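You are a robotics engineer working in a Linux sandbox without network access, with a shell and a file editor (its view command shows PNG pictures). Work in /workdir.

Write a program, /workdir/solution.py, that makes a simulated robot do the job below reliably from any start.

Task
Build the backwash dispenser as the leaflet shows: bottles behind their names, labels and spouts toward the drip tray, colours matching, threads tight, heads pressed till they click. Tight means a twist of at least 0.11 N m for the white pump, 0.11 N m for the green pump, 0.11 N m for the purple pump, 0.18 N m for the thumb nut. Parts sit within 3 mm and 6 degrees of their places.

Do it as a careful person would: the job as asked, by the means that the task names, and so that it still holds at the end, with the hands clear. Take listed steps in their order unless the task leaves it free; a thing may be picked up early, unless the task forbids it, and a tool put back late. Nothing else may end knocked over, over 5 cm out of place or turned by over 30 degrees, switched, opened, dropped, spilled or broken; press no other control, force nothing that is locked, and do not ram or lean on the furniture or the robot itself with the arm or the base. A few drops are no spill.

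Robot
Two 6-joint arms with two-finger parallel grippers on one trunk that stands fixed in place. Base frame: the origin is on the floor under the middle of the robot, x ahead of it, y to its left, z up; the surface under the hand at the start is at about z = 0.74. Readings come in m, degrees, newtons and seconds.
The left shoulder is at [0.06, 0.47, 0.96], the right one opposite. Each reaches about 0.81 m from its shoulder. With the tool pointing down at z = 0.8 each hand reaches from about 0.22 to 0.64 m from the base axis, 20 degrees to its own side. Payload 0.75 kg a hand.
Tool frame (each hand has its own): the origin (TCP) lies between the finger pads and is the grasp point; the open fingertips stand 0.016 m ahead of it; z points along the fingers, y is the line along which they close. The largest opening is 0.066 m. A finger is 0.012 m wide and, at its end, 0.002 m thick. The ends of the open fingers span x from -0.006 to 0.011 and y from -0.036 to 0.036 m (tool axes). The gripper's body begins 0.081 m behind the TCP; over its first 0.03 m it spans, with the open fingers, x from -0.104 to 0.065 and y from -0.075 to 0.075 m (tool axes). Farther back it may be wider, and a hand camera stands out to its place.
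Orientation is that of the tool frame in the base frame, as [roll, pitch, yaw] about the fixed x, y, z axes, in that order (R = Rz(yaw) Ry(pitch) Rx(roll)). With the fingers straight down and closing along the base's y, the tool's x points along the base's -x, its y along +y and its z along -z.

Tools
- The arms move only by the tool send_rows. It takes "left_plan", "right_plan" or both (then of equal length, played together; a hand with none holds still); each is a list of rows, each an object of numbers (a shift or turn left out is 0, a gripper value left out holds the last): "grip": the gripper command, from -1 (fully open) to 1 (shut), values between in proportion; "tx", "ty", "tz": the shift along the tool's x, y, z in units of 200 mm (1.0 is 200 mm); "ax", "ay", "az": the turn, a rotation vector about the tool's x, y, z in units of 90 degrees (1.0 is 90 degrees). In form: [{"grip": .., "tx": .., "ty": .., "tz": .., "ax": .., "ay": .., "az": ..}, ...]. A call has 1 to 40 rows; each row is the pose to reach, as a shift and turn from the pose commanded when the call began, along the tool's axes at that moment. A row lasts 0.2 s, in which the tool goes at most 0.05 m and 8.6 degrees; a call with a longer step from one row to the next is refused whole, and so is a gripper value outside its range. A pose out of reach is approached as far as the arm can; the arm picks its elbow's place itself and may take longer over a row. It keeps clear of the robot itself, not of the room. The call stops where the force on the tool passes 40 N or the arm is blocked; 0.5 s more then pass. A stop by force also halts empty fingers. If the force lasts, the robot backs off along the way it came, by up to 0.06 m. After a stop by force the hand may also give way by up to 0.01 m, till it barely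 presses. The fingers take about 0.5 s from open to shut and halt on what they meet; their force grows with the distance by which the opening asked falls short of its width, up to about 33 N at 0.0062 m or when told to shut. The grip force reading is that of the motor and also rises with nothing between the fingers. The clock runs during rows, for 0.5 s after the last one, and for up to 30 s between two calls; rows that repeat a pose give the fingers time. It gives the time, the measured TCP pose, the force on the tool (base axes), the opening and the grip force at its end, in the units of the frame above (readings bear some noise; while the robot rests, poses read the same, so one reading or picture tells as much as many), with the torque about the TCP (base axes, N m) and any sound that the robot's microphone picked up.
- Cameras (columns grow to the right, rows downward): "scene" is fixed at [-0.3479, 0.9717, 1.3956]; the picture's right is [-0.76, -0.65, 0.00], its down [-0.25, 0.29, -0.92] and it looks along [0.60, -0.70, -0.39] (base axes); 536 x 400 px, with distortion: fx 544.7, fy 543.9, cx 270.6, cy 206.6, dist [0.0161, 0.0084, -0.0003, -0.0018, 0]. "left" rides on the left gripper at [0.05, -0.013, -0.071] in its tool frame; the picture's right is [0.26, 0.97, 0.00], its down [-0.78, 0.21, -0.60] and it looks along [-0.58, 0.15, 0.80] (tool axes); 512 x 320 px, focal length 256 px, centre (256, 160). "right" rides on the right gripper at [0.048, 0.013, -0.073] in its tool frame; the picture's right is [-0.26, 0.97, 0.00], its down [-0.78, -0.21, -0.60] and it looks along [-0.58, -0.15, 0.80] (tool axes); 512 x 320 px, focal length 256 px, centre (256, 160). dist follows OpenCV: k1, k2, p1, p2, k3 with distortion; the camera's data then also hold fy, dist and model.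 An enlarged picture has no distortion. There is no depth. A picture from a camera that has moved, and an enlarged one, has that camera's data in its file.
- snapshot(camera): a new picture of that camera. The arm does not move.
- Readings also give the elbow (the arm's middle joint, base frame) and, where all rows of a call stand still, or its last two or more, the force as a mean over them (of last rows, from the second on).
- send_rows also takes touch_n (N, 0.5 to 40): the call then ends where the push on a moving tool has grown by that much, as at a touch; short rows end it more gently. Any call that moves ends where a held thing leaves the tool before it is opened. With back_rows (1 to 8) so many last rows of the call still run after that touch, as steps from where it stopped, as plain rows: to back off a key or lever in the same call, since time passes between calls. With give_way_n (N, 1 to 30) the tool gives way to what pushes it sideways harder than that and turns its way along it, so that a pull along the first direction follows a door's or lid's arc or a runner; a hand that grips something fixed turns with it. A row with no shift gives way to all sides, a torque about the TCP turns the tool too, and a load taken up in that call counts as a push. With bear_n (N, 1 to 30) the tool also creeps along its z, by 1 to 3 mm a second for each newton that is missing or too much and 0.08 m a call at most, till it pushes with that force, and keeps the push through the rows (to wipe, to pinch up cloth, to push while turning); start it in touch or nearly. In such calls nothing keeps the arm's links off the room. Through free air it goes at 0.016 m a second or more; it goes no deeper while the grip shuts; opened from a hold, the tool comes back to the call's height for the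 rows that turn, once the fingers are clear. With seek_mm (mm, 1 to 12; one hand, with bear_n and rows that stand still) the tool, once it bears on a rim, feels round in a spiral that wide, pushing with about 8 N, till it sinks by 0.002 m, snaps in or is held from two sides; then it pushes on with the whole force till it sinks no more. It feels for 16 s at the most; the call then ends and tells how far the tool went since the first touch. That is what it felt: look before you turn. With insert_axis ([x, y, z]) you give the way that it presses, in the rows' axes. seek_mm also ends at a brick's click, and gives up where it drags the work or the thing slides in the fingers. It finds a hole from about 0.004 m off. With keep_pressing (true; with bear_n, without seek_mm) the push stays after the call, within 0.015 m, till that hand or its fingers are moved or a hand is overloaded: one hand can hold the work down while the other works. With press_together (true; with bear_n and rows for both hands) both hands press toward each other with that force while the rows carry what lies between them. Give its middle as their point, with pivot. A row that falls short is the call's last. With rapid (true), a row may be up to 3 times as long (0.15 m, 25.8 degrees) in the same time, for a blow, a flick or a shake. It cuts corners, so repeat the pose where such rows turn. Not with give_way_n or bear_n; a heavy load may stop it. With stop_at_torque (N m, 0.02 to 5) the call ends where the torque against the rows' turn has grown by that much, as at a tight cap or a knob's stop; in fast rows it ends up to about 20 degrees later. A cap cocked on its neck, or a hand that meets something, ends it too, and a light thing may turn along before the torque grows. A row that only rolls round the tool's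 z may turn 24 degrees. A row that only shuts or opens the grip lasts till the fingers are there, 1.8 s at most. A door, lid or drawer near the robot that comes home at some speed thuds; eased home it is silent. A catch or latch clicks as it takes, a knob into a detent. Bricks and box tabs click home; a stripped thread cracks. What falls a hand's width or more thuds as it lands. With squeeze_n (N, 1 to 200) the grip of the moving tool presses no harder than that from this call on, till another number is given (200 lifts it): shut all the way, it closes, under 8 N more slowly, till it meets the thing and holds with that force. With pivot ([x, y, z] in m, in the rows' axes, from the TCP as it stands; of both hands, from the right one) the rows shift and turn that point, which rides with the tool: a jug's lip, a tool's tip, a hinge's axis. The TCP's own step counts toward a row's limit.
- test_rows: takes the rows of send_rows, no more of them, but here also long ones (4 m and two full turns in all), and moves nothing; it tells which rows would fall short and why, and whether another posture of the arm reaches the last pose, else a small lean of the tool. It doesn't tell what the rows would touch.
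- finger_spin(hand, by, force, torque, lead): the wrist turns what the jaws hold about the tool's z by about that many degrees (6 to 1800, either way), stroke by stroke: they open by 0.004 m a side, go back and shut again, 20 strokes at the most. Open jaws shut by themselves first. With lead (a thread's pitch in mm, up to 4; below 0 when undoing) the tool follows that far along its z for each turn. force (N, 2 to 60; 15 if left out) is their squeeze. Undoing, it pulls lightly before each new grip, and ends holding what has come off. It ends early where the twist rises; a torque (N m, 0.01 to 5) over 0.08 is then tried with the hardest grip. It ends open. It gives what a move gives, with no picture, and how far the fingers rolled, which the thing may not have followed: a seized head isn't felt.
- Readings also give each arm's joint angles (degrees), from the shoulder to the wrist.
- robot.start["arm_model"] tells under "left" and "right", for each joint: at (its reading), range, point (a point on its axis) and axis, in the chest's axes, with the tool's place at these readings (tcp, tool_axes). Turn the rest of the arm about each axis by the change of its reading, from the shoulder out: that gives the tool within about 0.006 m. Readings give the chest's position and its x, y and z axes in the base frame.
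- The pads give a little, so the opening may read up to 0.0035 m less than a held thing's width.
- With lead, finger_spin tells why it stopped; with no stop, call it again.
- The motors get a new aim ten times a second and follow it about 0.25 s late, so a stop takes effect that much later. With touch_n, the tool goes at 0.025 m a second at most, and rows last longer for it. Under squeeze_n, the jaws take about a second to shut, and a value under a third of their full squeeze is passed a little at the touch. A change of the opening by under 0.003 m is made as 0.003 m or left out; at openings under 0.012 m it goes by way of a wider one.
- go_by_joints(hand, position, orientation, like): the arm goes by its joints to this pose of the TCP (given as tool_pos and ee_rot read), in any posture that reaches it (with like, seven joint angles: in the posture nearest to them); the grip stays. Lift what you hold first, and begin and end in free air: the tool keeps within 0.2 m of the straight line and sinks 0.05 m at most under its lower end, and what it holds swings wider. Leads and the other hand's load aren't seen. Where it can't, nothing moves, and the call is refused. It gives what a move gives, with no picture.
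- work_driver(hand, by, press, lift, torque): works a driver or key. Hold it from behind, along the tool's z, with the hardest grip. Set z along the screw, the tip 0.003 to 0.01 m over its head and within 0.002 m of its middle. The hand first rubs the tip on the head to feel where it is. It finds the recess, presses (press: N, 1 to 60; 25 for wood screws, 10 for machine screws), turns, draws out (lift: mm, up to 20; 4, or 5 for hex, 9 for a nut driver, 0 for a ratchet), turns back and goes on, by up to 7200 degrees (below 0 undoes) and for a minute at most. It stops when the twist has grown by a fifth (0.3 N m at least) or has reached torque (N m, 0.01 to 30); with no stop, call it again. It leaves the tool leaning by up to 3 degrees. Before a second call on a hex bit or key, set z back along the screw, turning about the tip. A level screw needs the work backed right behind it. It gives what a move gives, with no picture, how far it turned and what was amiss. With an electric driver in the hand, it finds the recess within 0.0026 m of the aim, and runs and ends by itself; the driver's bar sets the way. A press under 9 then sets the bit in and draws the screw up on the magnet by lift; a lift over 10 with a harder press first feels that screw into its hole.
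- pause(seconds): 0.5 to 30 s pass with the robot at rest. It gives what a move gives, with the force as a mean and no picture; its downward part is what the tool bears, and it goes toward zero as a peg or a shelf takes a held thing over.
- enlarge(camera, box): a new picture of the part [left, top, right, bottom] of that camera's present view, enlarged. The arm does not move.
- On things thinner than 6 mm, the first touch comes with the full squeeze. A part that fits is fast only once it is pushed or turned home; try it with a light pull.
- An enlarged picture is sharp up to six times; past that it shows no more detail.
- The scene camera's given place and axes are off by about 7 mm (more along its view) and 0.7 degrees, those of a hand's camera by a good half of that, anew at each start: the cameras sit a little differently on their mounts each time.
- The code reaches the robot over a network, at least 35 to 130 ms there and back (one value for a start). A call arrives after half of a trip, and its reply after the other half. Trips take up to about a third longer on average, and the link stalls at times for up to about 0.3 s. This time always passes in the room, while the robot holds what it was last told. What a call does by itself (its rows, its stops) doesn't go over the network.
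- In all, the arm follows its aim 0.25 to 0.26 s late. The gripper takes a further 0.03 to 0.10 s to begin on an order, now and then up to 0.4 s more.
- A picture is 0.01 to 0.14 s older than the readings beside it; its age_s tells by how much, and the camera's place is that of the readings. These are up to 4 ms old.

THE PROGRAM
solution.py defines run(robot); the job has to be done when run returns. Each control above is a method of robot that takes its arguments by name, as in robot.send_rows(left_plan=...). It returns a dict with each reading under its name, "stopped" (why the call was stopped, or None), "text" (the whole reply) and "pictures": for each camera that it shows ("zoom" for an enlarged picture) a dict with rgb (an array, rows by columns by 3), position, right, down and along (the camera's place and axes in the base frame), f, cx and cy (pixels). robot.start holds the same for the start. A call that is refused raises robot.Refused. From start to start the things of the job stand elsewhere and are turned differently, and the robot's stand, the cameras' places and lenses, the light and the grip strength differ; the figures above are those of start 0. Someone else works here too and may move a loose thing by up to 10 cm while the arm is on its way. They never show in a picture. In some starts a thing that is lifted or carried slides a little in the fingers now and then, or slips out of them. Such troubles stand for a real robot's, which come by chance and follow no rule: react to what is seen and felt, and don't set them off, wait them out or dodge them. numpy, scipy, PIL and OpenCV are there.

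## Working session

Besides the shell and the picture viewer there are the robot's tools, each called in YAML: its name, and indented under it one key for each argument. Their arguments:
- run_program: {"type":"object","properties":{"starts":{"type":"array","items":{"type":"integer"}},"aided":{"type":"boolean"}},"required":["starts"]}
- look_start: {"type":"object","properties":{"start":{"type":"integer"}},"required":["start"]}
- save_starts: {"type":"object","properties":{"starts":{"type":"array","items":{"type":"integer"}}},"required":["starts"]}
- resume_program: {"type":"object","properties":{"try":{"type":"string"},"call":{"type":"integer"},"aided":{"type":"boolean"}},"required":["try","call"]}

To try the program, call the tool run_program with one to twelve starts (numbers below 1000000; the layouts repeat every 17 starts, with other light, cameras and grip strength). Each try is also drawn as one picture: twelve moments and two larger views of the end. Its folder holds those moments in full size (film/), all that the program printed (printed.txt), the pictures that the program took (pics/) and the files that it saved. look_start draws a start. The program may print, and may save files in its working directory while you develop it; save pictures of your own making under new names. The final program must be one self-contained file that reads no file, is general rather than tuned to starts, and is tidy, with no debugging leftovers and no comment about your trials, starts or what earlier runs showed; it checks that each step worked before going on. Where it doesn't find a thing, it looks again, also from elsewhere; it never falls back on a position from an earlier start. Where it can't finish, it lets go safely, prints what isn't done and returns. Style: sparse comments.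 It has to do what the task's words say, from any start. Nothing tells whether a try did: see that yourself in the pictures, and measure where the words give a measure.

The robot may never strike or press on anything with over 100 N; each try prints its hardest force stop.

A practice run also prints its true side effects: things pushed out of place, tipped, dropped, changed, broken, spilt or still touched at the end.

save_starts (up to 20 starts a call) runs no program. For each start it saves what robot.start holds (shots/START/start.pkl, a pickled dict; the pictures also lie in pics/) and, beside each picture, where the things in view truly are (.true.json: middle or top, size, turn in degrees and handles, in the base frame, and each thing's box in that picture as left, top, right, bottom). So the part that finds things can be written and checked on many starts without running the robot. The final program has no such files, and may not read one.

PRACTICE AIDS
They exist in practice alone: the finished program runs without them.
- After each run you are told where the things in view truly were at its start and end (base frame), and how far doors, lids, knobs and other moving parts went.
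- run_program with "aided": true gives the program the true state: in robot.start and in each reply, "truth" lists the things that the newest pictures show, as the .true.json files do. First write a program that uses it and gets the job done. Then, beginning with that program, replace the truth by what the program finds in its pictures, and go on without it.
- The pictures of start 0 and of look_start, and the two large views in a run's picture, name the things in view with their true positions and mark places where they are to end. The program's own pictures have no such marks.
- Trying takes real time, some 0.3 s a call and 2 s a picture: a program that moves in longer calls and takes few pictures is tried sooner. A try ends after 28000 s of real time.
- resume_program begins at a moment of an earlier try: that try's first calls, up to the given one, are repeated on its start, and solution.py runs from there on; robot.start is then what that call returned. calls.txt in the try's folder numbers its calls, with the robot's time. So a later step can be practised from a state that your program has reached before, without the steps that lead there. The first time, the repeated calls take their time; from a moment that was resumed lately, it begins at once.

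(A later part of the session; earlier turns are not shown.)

```bash
cd /workdir && ls && wc -l src/*.py exp/*.py tools/*.py && ls runs | tail -8
```

```text
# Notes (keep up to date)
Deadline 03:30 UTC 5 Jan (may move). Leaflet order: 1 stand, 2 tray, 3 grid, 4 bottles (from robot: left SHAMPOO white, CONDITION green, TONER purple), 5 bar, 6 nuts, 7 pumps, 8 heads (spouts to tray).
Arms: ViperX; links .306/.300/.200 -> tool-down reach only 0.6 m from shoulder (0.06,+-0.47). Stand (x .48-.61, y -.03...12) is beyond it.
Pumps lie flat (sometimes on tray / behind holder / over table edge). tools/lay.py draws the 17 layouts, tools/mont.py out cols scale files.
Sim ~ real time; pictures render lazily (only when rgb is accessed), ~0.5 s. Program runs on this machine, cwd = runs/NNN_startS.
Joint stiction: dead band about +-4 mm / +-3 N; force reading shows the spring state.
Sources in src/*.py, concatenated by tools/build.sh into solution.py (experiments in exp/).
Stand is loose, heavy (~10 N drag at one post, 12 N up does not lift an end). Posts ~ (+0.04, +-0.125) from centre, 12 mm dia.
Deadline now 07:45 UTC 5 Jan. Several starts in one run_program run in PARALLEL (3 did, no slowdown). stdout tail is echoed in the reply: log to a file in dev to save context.
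runs/005_start{2,5,9}/p*.pkl = close-up pictures (dict rgb,position,right,down,along,f,cx,cy,truth,read) for measuring geometry. src/base0.py = throw-away experiment lib (fk/ik verified).
exp
pics
runs
shots
solution.py
src
start0
states
tmp
tools
   118 src/a_math.py
   166 src/b_shape.py
   101 src/base0.py
   181 src/c_models.py
   276 src/d_fit.py
   254 src/e_arm.py
   258 src/f_plan.py
   165 src/g_world.py
   264 src/h_find.py
   145 src/i_hands.py
   179 src/j_clear.py
    51 src/k_job.py
    90 exp/dev.py
    20 exp/e1.py
     8 exp/e10.py
    42 exp/e2.py
    18 exp/e3.py
    33 exp/e4.py
    31 exp/e5.py
    21 exp/e6.py
    17 exp/e7.py
    20 exp/e8.py
    10 exp/e9.py
    22 exp/spies.py
     9 tools/common.py
    43 tools/data.py
    13 tools/fake.py
    32 tools/lay.py
    15 tools/mont.py
    11 tools/plot.py
    11 tools/pm.py
    73 tools/pmodels.py
    43 tools/shapefit.py
    13 tools/top.py
     6 tools/v.py
     7 tools/vdata.py
    22 tools/viz.py
    12 tools/w.py
  2800 total
014_start37
014_start39
014_start42
015_start35
015_start36
016_start34
017_start35
017_start37
```

```bash
cd /workdir && cat src/a_math.py src/b_shape.py src/c_models.py
```

```text
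"""Builds the backwash dispenser with two arms, guided by the hand cameras."""
import functools
import itertools

import cv2
import numpy as np
from scipy import ndimage
from scipy.optimize import least_squares
from scipy.spatial import ConvexHull
from scipy.spatial.transform import Rotation

MM = 0.001
DEG = np.pi / 180
TABLE = 0.74
EX, EY, EZ = np.eye(3)


# ---------------------------------------------------------------- poses

def rot(v):
    return cv2.Rodrigues(np.asarray(v, float))[0]


def rvec(R):
    v = np.array([R[2, 1] - R[1, 2], R[0, 2] - R[2, 0], R[1, 0] - R[0, 1]]) / 2
    s, c = np.sqrt(v @ v), (R[0, 0] + R[1, 1] + R[2, 2] - 1) / 2
    if s < 1e-6:
        return v if c > 0 else Rotation.from_matrix(R[:3, :3]).as_rotvec()
    return v * np.arctan2(s, c) / s


def norm(v):
    return np.linalg.norm(v, axis=-1)


def unit(v):
    v = np.asarray(v, float)
    return v / (norm(v)[..., None] + 1e-12)


def frame(R=None, p=(0, 0, 0)):
    T = np.eye(4)
    if R is not None:
        T[:3, :3] = R[:3, :3]
    T[:3, 3] = p
    return T


def shift(x=0.0, y=0.0, z=0.0):
    return frame(None, (x, y, z))


def turn(axis, degrees):
    return frame(rot(np.asarray(axis, float) * degrees * DEG))


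def flat(x, y, z, yaw):
    return frame(turn(EZ, yaw), (x, y, z))


def inv(T):
    return frame(T[:3, :3].T, -T[:3, :3].T @ T[:3, 3])


def apply(T, X):
    return np.asarray(X, float) @ T[:3, :3].T + T[:3, 3]


def twist(T):
    return np.r_[T[:3, 3], rvec(T)]


def untwist(d):
    return frame(rot(d[3:]), d[:3])


def wrap(a, period=360):
    return (a + period / 2) % period - period / 2


def heading(v):
    return np.arctan2(v[1], v[0]) / DEG


def yaw_of(T):
    return heading(T[:2, 0])


def angle(a, b):
    return np.arccos(np.clip(unit(a) @ unit(b), -1, 1)) / DEG


def align(a, b):
    """The smallest rotation that takes direction a to b."""
    axis = np.cross(a, b)
    if norm(axis) < 1e-9:
        axis = np.cross(a, EX if abs(unit(a)[0]) < 0.9 else EY)
    return turn(unit(axis), angle(a, b))


def about(point, T):
    return shift(*point) @ T @ shift(*-np.asarray(point))


def between(A, B, s):
    R = A[:3, :3] @ rot(s * rvec(A[:3, :3].T @ B[:3, :3]))
    return frame(R, A[:3, 3] + s * (B[:3, 3] - A[:3, 3]))


def spread(mm, degrees):
    """A pose covariance from standard deviations."""
    return np.diag(np.r_[np.ones(3) * mm * MM, np.ones(3) * degrees * DEG] ** 2)


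def reframe(T):
    """Maps a small motion given in the axes of T to the axes that T is given in."""
    return np.kron(np.eye(2), T[:3, :3])


# ---------------------------------------------------------------- shapes

OWN, WHITE, GREEN, PURPLE, BRASS, WOOD, AMBER, DARK, BARE = 0, 1, 2, 4, 8, 16, 32, 64, 128
TINTS = dict(white=WHITE, green=GREEN, purple=PURPLE)


class Shape:
    """Convex solids (to hide and to hit), edges (to fit) and coloured spots (to recognise), given in mm.

    An edge has an outer side, a rounding radius and a polarity (1: brighter outside).
    """

    def __init__(self):
        self.hulls, self.rows, self.spots, self.tints = [], [], np.zeros((0, 3)), np.zeros(0, int)

    def paint(self, tint, x, y, z):
        X = np.array(list(itertools.product(*map(np.atleast_1d, (x, y, z))))) * MM
        self.spots, self.tints = np.r_[self.spots, X], np.r_[self.tints, [tint] * len(X)]

    def hull(self, points):
        self.hulls.append(np.array(points, float) * MM)

    def box(self, x, y, z):
        self.hull(list(itertools.product(x, y, z)))

    def rod(self, a, b, ra, rb=None, outline=1.0, pol=0):
        rb = ra if rb is None else rb
        a, b = np.array(a, float), np.array(b, float)
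        t = np.arange(12) * np.pi / 6
        rim = apply(align(EZ, b - a), np.c_[np.cos(t), np.sin(t), 0 * t])
        self.hull(np.r_[a + ra * rim, b + rb * rim])
        for side in (1, -1) if outline else ():
            self.edge(a, b, (0, 0, 0), (side * ra, side * rb), pol, outline)

    def drum(self, z0, z1, r0, r1=None, at=(0, 0), **kw):
        self.rod((*at, z0), (*at, z1), r0, r1, **kw)

    def curve(self, points, tangents, out, radius, pol, weight):
        n = len(points)
        one = np.ones((n, 1))
        self.rows.append(np.c_[points * MM, unit(tangents) * one, out * one, radius * MM * np.ones(n),
                               pol * one, weight * one, np.arange(n) - n // 2, len(self.rows) * one])

    def count(self, length):
        return max(2, int(length + 0.5))

    def edge(self, a, b, out, radius=0.0, pol=0, weight=1.0):
        a, b = np.array(a, float), np.array(b, float)
        n = self.count(norm(b - a))
        s = (np.arange(n) + 0.5) / n
        self.curve(a + s[:, None] * (b - a), b - a, np.array(out), np.interp(s, (0, 1), np.ones(2) * radius),
                   pol, weight)

    def ring(self, z, r, at=(0, 0), up=0.0, radius=0.0, pol=0, weight=1.0):
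        n = self.count(2 * np.pi * r)
        t = np.arange(n) * 2 * np.pi / n
        out = np.c_[np.cos(t), np.sin(t), 0 * t]
        self.curve((r - radius) * out + (*at, z - radius * np.sign(up)), np.cross(EZ, out), out + up * EZ,
                   radius, pol, weight)

    def rect(self, x, y, z, up=0.0, radius=0.0, pol=0, weight=1.0, trim=0.5):
        z = z - radius * np.sign(up)
        for i, s in enumerate((-1, 1)):
            u, v = x[i] - s * radius, y[i] - s * radius
            self.edge((u, y[0] + trim, z), (u, y[1] - trim, z), (s, 0, up), radius, pol, weight)
            self.edge((x[0] + trim, v, z), (x[1] - trim, v, z), (0, s, up), radius, pol, weight)

    def uprights(self, x, y, z, radius=0.0, pol=0, weight=1.0):
        for (u, a), (v, b) in itertools.product(zip(x, (-1, 1)), zip(y, (-1, 1))):
            u, v = u - a * radius, v - b * radius
            self.edge((u, v, z[0]), (u, v, z[1]), (a, b, 0), radius, pol, weight)

    def block(self, x, y, z, radius=0.0, pol=0, weight=1.0, foot=0.5):
        self.box(x, y, z)
        self.rect(x, y, z[1], 1, radius, pol, weight, radius + 0.5)
        self.uprights(x, y, (z[0] + radius, z[1] - radius), radius, pol, weight)
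        if foot:
            self.rect(x, y, z[0], -1, radius, pol, weight * foot, radius + 0.5)

    def walls(self, x, y, z, thick):
        X, Y = (x[0] - thick, x[1] + thick), (y[0] - thick, y[1] + thick)
        for i in (0, 1):
            self.box((x[i], X[i]), Y, z)
            self.box(X, (y[i], Y[i]), z)
        return X, Y

    def done(self):
        planes = [np.unique(ConvexHull(h).equations.round(6), axis=0) for h in self.hulls]
        self.planes = np.vstack(planes).astype(np.float32)
        self.starts = np.cumsum([0] + [len(p) for p in planes[:-1]])
        self.corners = np.vstack(self.hulls)
        self.lo, self.hi = self.corners.min(0), self.corners.max(0)
        self.middle = (self.lo + self.hi) / 2
        self.radius = norm(self.corners - self.middle).max()
        self.edges = np.vstack(self.rows) if self.rows else np.zeros((0, 14))
        return self

    def points(self):
        step, out = np.clip(self.radius / 12, 4 * MM, 20 * MM), []
        for hull in self.hulls:
            X = []
            for a, b, c in hull[ConvexHull(hull).simplices]:
                n = int(2 * norm(np.array([a - b, b - c, c - a])).max() / step) + 1
                i, j = np.tril_indices(n + 1)
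                X.append(a + np.outer(i / n, b - a) + np.outer(j / n, c - b))
            X = np.vstack(X)
            X = X[np.argsort(-norm((X - hull.mean(0)) / np.ptp(hull, axis=0)))]
            out.append(X[np.unique(np.round(X / step), axis=0, return_index=True)[1]])
        return np.vstack(out)

    def distance(self, X):
        """A lower bound on each point's distance to the shape; negative inside."""
        d = X.astype(np.float32) @ self.planes[:, :3].T + self.planes[:, 3]
        return np.maximum.reduceat(d, self.starts, axis=1).min(1)

    def hides(self, eye, X, grow):
        """Whether the shape, grown by some length, lies between the eye and each point."""
        a = self.planes[:, :3] @ eye.astype(np.float32) + self.planes[:, 3] - np.float32(grow)
        b = (X - eye).astype(np.float32) @ self.planes[:, :3].T + np.float32(1e-12)
        t = -a / b
        enter = np.maximum.reduceat(np.where(b < 0, t, 0), self.starts, axis=1)
        leave = np.minimum.reduceat(np.where(b > 0, t, 1), self.starts, axis=1)
        return (np.maximum(enter, 0) < np.minimum(leave, 1)).any(1)


def pm(half, middle=0.0):
    return middle - half, middle + half


class Node:
    """A pose relative to a parent, with a shape if it is a body."""

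    def __init__(self, rel, parent=None, shape=None, eye=None):
        self.rel, self.parent, self.shape, self.colour = rel, parent, shape, None
        self.eye = eye      # a camera that the body carries, and hides nothing from

    @property
    def T(self):
        return self.rel if self.parent is None else self.parent.T @ self.rel

    @T.setter
    def T(self, T):
        self.rel = T if self.parent is None else inv(self.parent.T) @ T

    @property
    def p(self):
        return self.T[:3, 3]

    @property
    def middle(self):
        return apply(self.T, self.shape.middle)

    @property
    def tints(self):
        return np.where(self.shape.tints == OWN, TINTS.get(self.colour, 0), self.shape.tints)

    def attach(self, parent):
        T = self.T
        self.parent = parent
        self.T = T

    def chain(self):
        return [self] + (self.parent.chain() if self.parent else [])



# ---------------------------------------------------------------- the parts and the hand (mm)
# The stand's x points away from the robot, its y to the left. Labels and spouts face -x.

PLATE, ROW, PITCH, POST, TRAY_X = 8.0, 36.0, 70.0, 128.0, -24.0
BAR_Z, STUD_TOP, NECK_TOP = 104.5, 128.0, 132.0


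def built(build, *args):
    s = Shape()
    build(s, *args)
    return s.done()


def stand_shape(s):
    s.block(pm(76), pm(146), (0, 8.3), 0.8, pol=1)
    pockets = [(pm(24, TRAY_X), pm(107), 11.7)]
    for y in (-PITCH, 0, PITCH):
        s.rect((-72.5, -55.7), pm(31.5, y), 8.5, pol=-1)
        pockets.append((pm(27.25, ROW), pm(27.25, y), 16.6))
    for x, y, z in pockets:
        s.rect(x, y, z, weight=0.3)
        s.rect(*s.walls(x, y, (PLATE, z), 2.6), z, weight=0.3)
    for y in (-POST, POST):
        s.drum(PLATE, BAR_Z, 6.3, at=(ROW, y))
        s.ring(BAR_Z, 6.3, (ROW, y), 1)
        s.drum(BAR_Z, STUD_TOP - 1.5, 2.7, at=(ROW, y))
        s.ring(STUD_TOP, 2.6, (ROW, y), 1, 1.5)


def bottle_shape(s, label):
    s.paint(AMBER, (-14, 0, 14), (-14, 0, 14), 90)
    s.hull([(a * x, b * y, z) for a in (-1, 1) for b in (-1, 1) for w, z in ((26, 0), (26, 92), (22, 96))
            for x, y in ((w, w - 4), (w - 4, w))])
    s.uprights(pm(26.05), pm(26.05), (3, 92), 8.8)
    s.rect(pm(26), pm(26), 0, -1, 3.2, trim=6)
    s.rect(pm(26), pm(26), 94.2, 1, 3.2, trim=6)
    s.drum(96, 124, 12.3)
    s.ring(124, 12.3, up=1)
    s.ring(124, 8.8, pol=1)
    for k, z in ((-1, 17.5), (1, 77.8)) if label else ():
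        s.edge((-26, k * 18.3, 17.5), (-26, k * 18.3, 77.8), (0, k, 0), pol=-1)
        s.edge((-26, -18, z), (-26, 18, z), (0, 0, k), pol=-1)


def bar_shape(s):
    s.paint(WHITE, pm(11), (-138, -115, -95, -35, 35, 95, 115, 138), 7)
    s.block(pm(21), pm(144), (0, 8))
    for y, r in ((-PITCH, 13.3), (0, 13.3), (PITCH, 13.3), (-POST, 3.4), (POST, 3.4)):
        s.ring(8, r, (0, y))


def tray_shape(s):
    s.paint(DARK, pm(12), (-98, -75, -40, 0, 40, 75, 98), 9)
    s.box(pm(23), pm(105), (0, 2.5))
    s.walls(pm(20.5), pm(102.5), (0, 18), 2.5)
    s.rect(pm(23.2), pm(105.1), 18, 1, 2.4, 1, trim=3)
    s.rect(pm(23.2), pm(105.1), 0, -1, 2.4, 1, 0.5, 3)
    s.rect(pm(20.5), pm(102.4), 17.7, weight=0.3)


def grid_shape(s):
    s.paint(DARK, 0, (-39, -31, 31, 39), 23)
    s.paint(WHITE | DARK, pm(10), (-95, -65, 0, 65, 95), 10)
    s.box(pm(19), pm(101), (0, 12))
    s.rect(pm(19), pm(101), 11.9, 1)
    for y in (-35, 35):
        s.block(pm(7.1), pm(12, y), (12, 30), 3, pol=1, weight=2, foot=0.3)
    for x in (-14, -7, 0, 7, 14):
        s.rect(pm(2, x), pm(98), 11.9, weight=0.15)


def nut_shape(s):
    s.paint(BRASS, pm(6), pm(6), 11)
    s.drum(4.6, 16.5, 13.7)
    s.drum(0, 4.6, 8, outline=0)
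    s.ring(17, 13.7, up=1, radius=1.5)
    s.ring(4.6, 13.7, up=-1, weight=0.7)
    s.ring(17, 3.1, weight=2)
    s.ring(0, 3.1, weight=2)
    s.ring(0, 8, up=-1)


def head_shape(s):
    s.paint(OWN, pm(5), pm(5), 12)
    s.paint(OWN, (-20, -26, -32, -37), 0, 15)
    s.drum(14, 19, 12.8)
    s.drum(0, 14, 10.9)
    s.ring(19, 12.8, up=1, radius=1.4)
    s.ring(14, 12.8, up=-1, weight=0.4)
    s.ring(0, 10.9, up=-1)
    s.rod((-12.5, 0, 15.1), (-39, 0, 15.1), 3.05)
    s.rod((-39, 0, 15.1), (-44.5, 0, 11.5), 3.05)


def pump_shape(s):
    s.paint(OWN, pm(7), pm(7), 11)
    s.paint(WHITE, 0, 0, (-15, -25, -55, -80))
    s.drum(0, 19, 16.7)
    s.ring(19.4, 16.7, up=1, radius=1.1)
    s.ring(0, 16.7, up=-1)
    s.drum(19.4, 29.3, 6.8)
    s.ring(29.3, 6.8, up=1)
    s.drum(29.3, 39.7, 4.1)
    s.ring(40.1, 4.1, up=1, radius=0.7)
    s.drum(-24, 0, 7.55)
    s.drum(-36, -24, 2.7, 7.55)
    s.drum(-98, -36, 2.7)
    s.ring(-99, 2.7, up=-1, radius=1.5)


def holder_shape(s):
    s.paint(WOOD, pm(11), pm(31), 109)
    s.paint(WOOD, 0, pm(91), (35, 80))
    s.block(pm(35), pm(95), (0, 9.3), weight=0.6)
    s.block(pm(21.8), pm(94.3), (105.2, 113))
    for y in (pm(3.7, -90.6), pm(3.7, 90.6)):
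        s.box(pm(21.8), y, (9.3, 105.2))
        s.uprights(pm(21.8), y, (9.3, 105.2))
    for y in (-62, 0, 62):
        s.ring(113, 8.3, (0, y))


def rest_shape(s):
    s.box(pm(8), pm(105), (0, 12))
    for y in (-99, 99):
        s.box(pm(30), pm(6, y), (0, 14))


def leaflet_shape(s):
    s.paint(WHITE, 8, (-190, -15, 20, 190), 14)
    s.hull([(x, y, z) for y in pm(210) for x, z in ((0, 0), (193, 0), (153, 265))])
    up = apply(turn(EY, -60), EX)
    for across, along, pol in ((pm(210), (0, 306), -1), ((-168, -35), (12, 79), 1)):
        for k, y, v in zip((-1, 1), across, along):
            s.edge(y * EY + along[0] * up, y * EY + along[1] * up, k * EY, pol=pol)
            s.edge(across[0] * EY + v * up, across[1] * EY + v * up, k * up, pol=pol)


@functools.lru_cache
def finger_shape(gap, grow=0.0):
    s = Shape()
    for k in (1, -1):
        def slab(x, y, z):
            return [(u + a, k * (gap / 2 + v + b), z) for u, a in zip(x, pm(grow)) for v, b in zip(y, pm(grow))]
        tip, root = slab((-0.7, 9.1), (0, 2.1), 15.6 + grow), slab((-20.9, 20.3), (5.6, 26.4), -40)
        s.hull(tip + root)
        s.hull(root + slab((-28, 28), (5.6, 28), -50) + slab((-22, 22), (5.6, 26), -73))
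        s.edge(tip[0], tip[2], (0, -k, 1), pol=1, weight=2)
        s.edge(tip[0], root[0], (-1, -k, 0), pol=1)
        s.edge(tip[3], root[3], (1, k, 0), pol=1)
    return s.done()


@functools.lru_cache
def hand_shape(gap, side):
    """The hand, with its body a little too large; without a gap, the body alone."""
    s = Shape()
    s.hulls = [] if gap is None else list(finger_shape(gap).hulls)
    s.box(pm(23), pm(77), (-103, -73))
    s.hull([(x, y, z) for y in pm(24) for x, z in ((-30, -150), (-30, -103), (-97, -84), (-107, -100), (-107, -140))])
    s.hull([(x, y, z) for y in pm(14, -14 * side) for x, z in ((20, -78), (51, -67), (67, -79), (57, -94), (20, -94))])
    s.box(pm(35), pm(36), (-235, -100))
    return s.done()


SHAPES = dict(stand=built(stand_shape), tray=built(tray_shape), grid=built(grid_shape), bar=built(bar_shape),
              bottle=built(bottle_shape, False), labelled=built(bottle_shape, True), nut=built(nut_shape),
              pump=built(pump_shape), head=built(head_shape), holder=built(holder_shape),
              names=built(Shape.box, (-72, -56), pm(102), (8, 8.5)), rest=built(rest_shape), leaflet=built(leaflet_shape))


class Part(Node):
    def __init__(self, kind, T, colour=None):
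        super().__init__(T, None, SHAPES[kind])
        self.kind, self.colour = kind, colour
        self.faces = {0, 1, 2, 3}       # where a bottle's label may be

    def __repr__(self):
        return f'{self.colour} {self.kind}' if self.colour else self.kind
```

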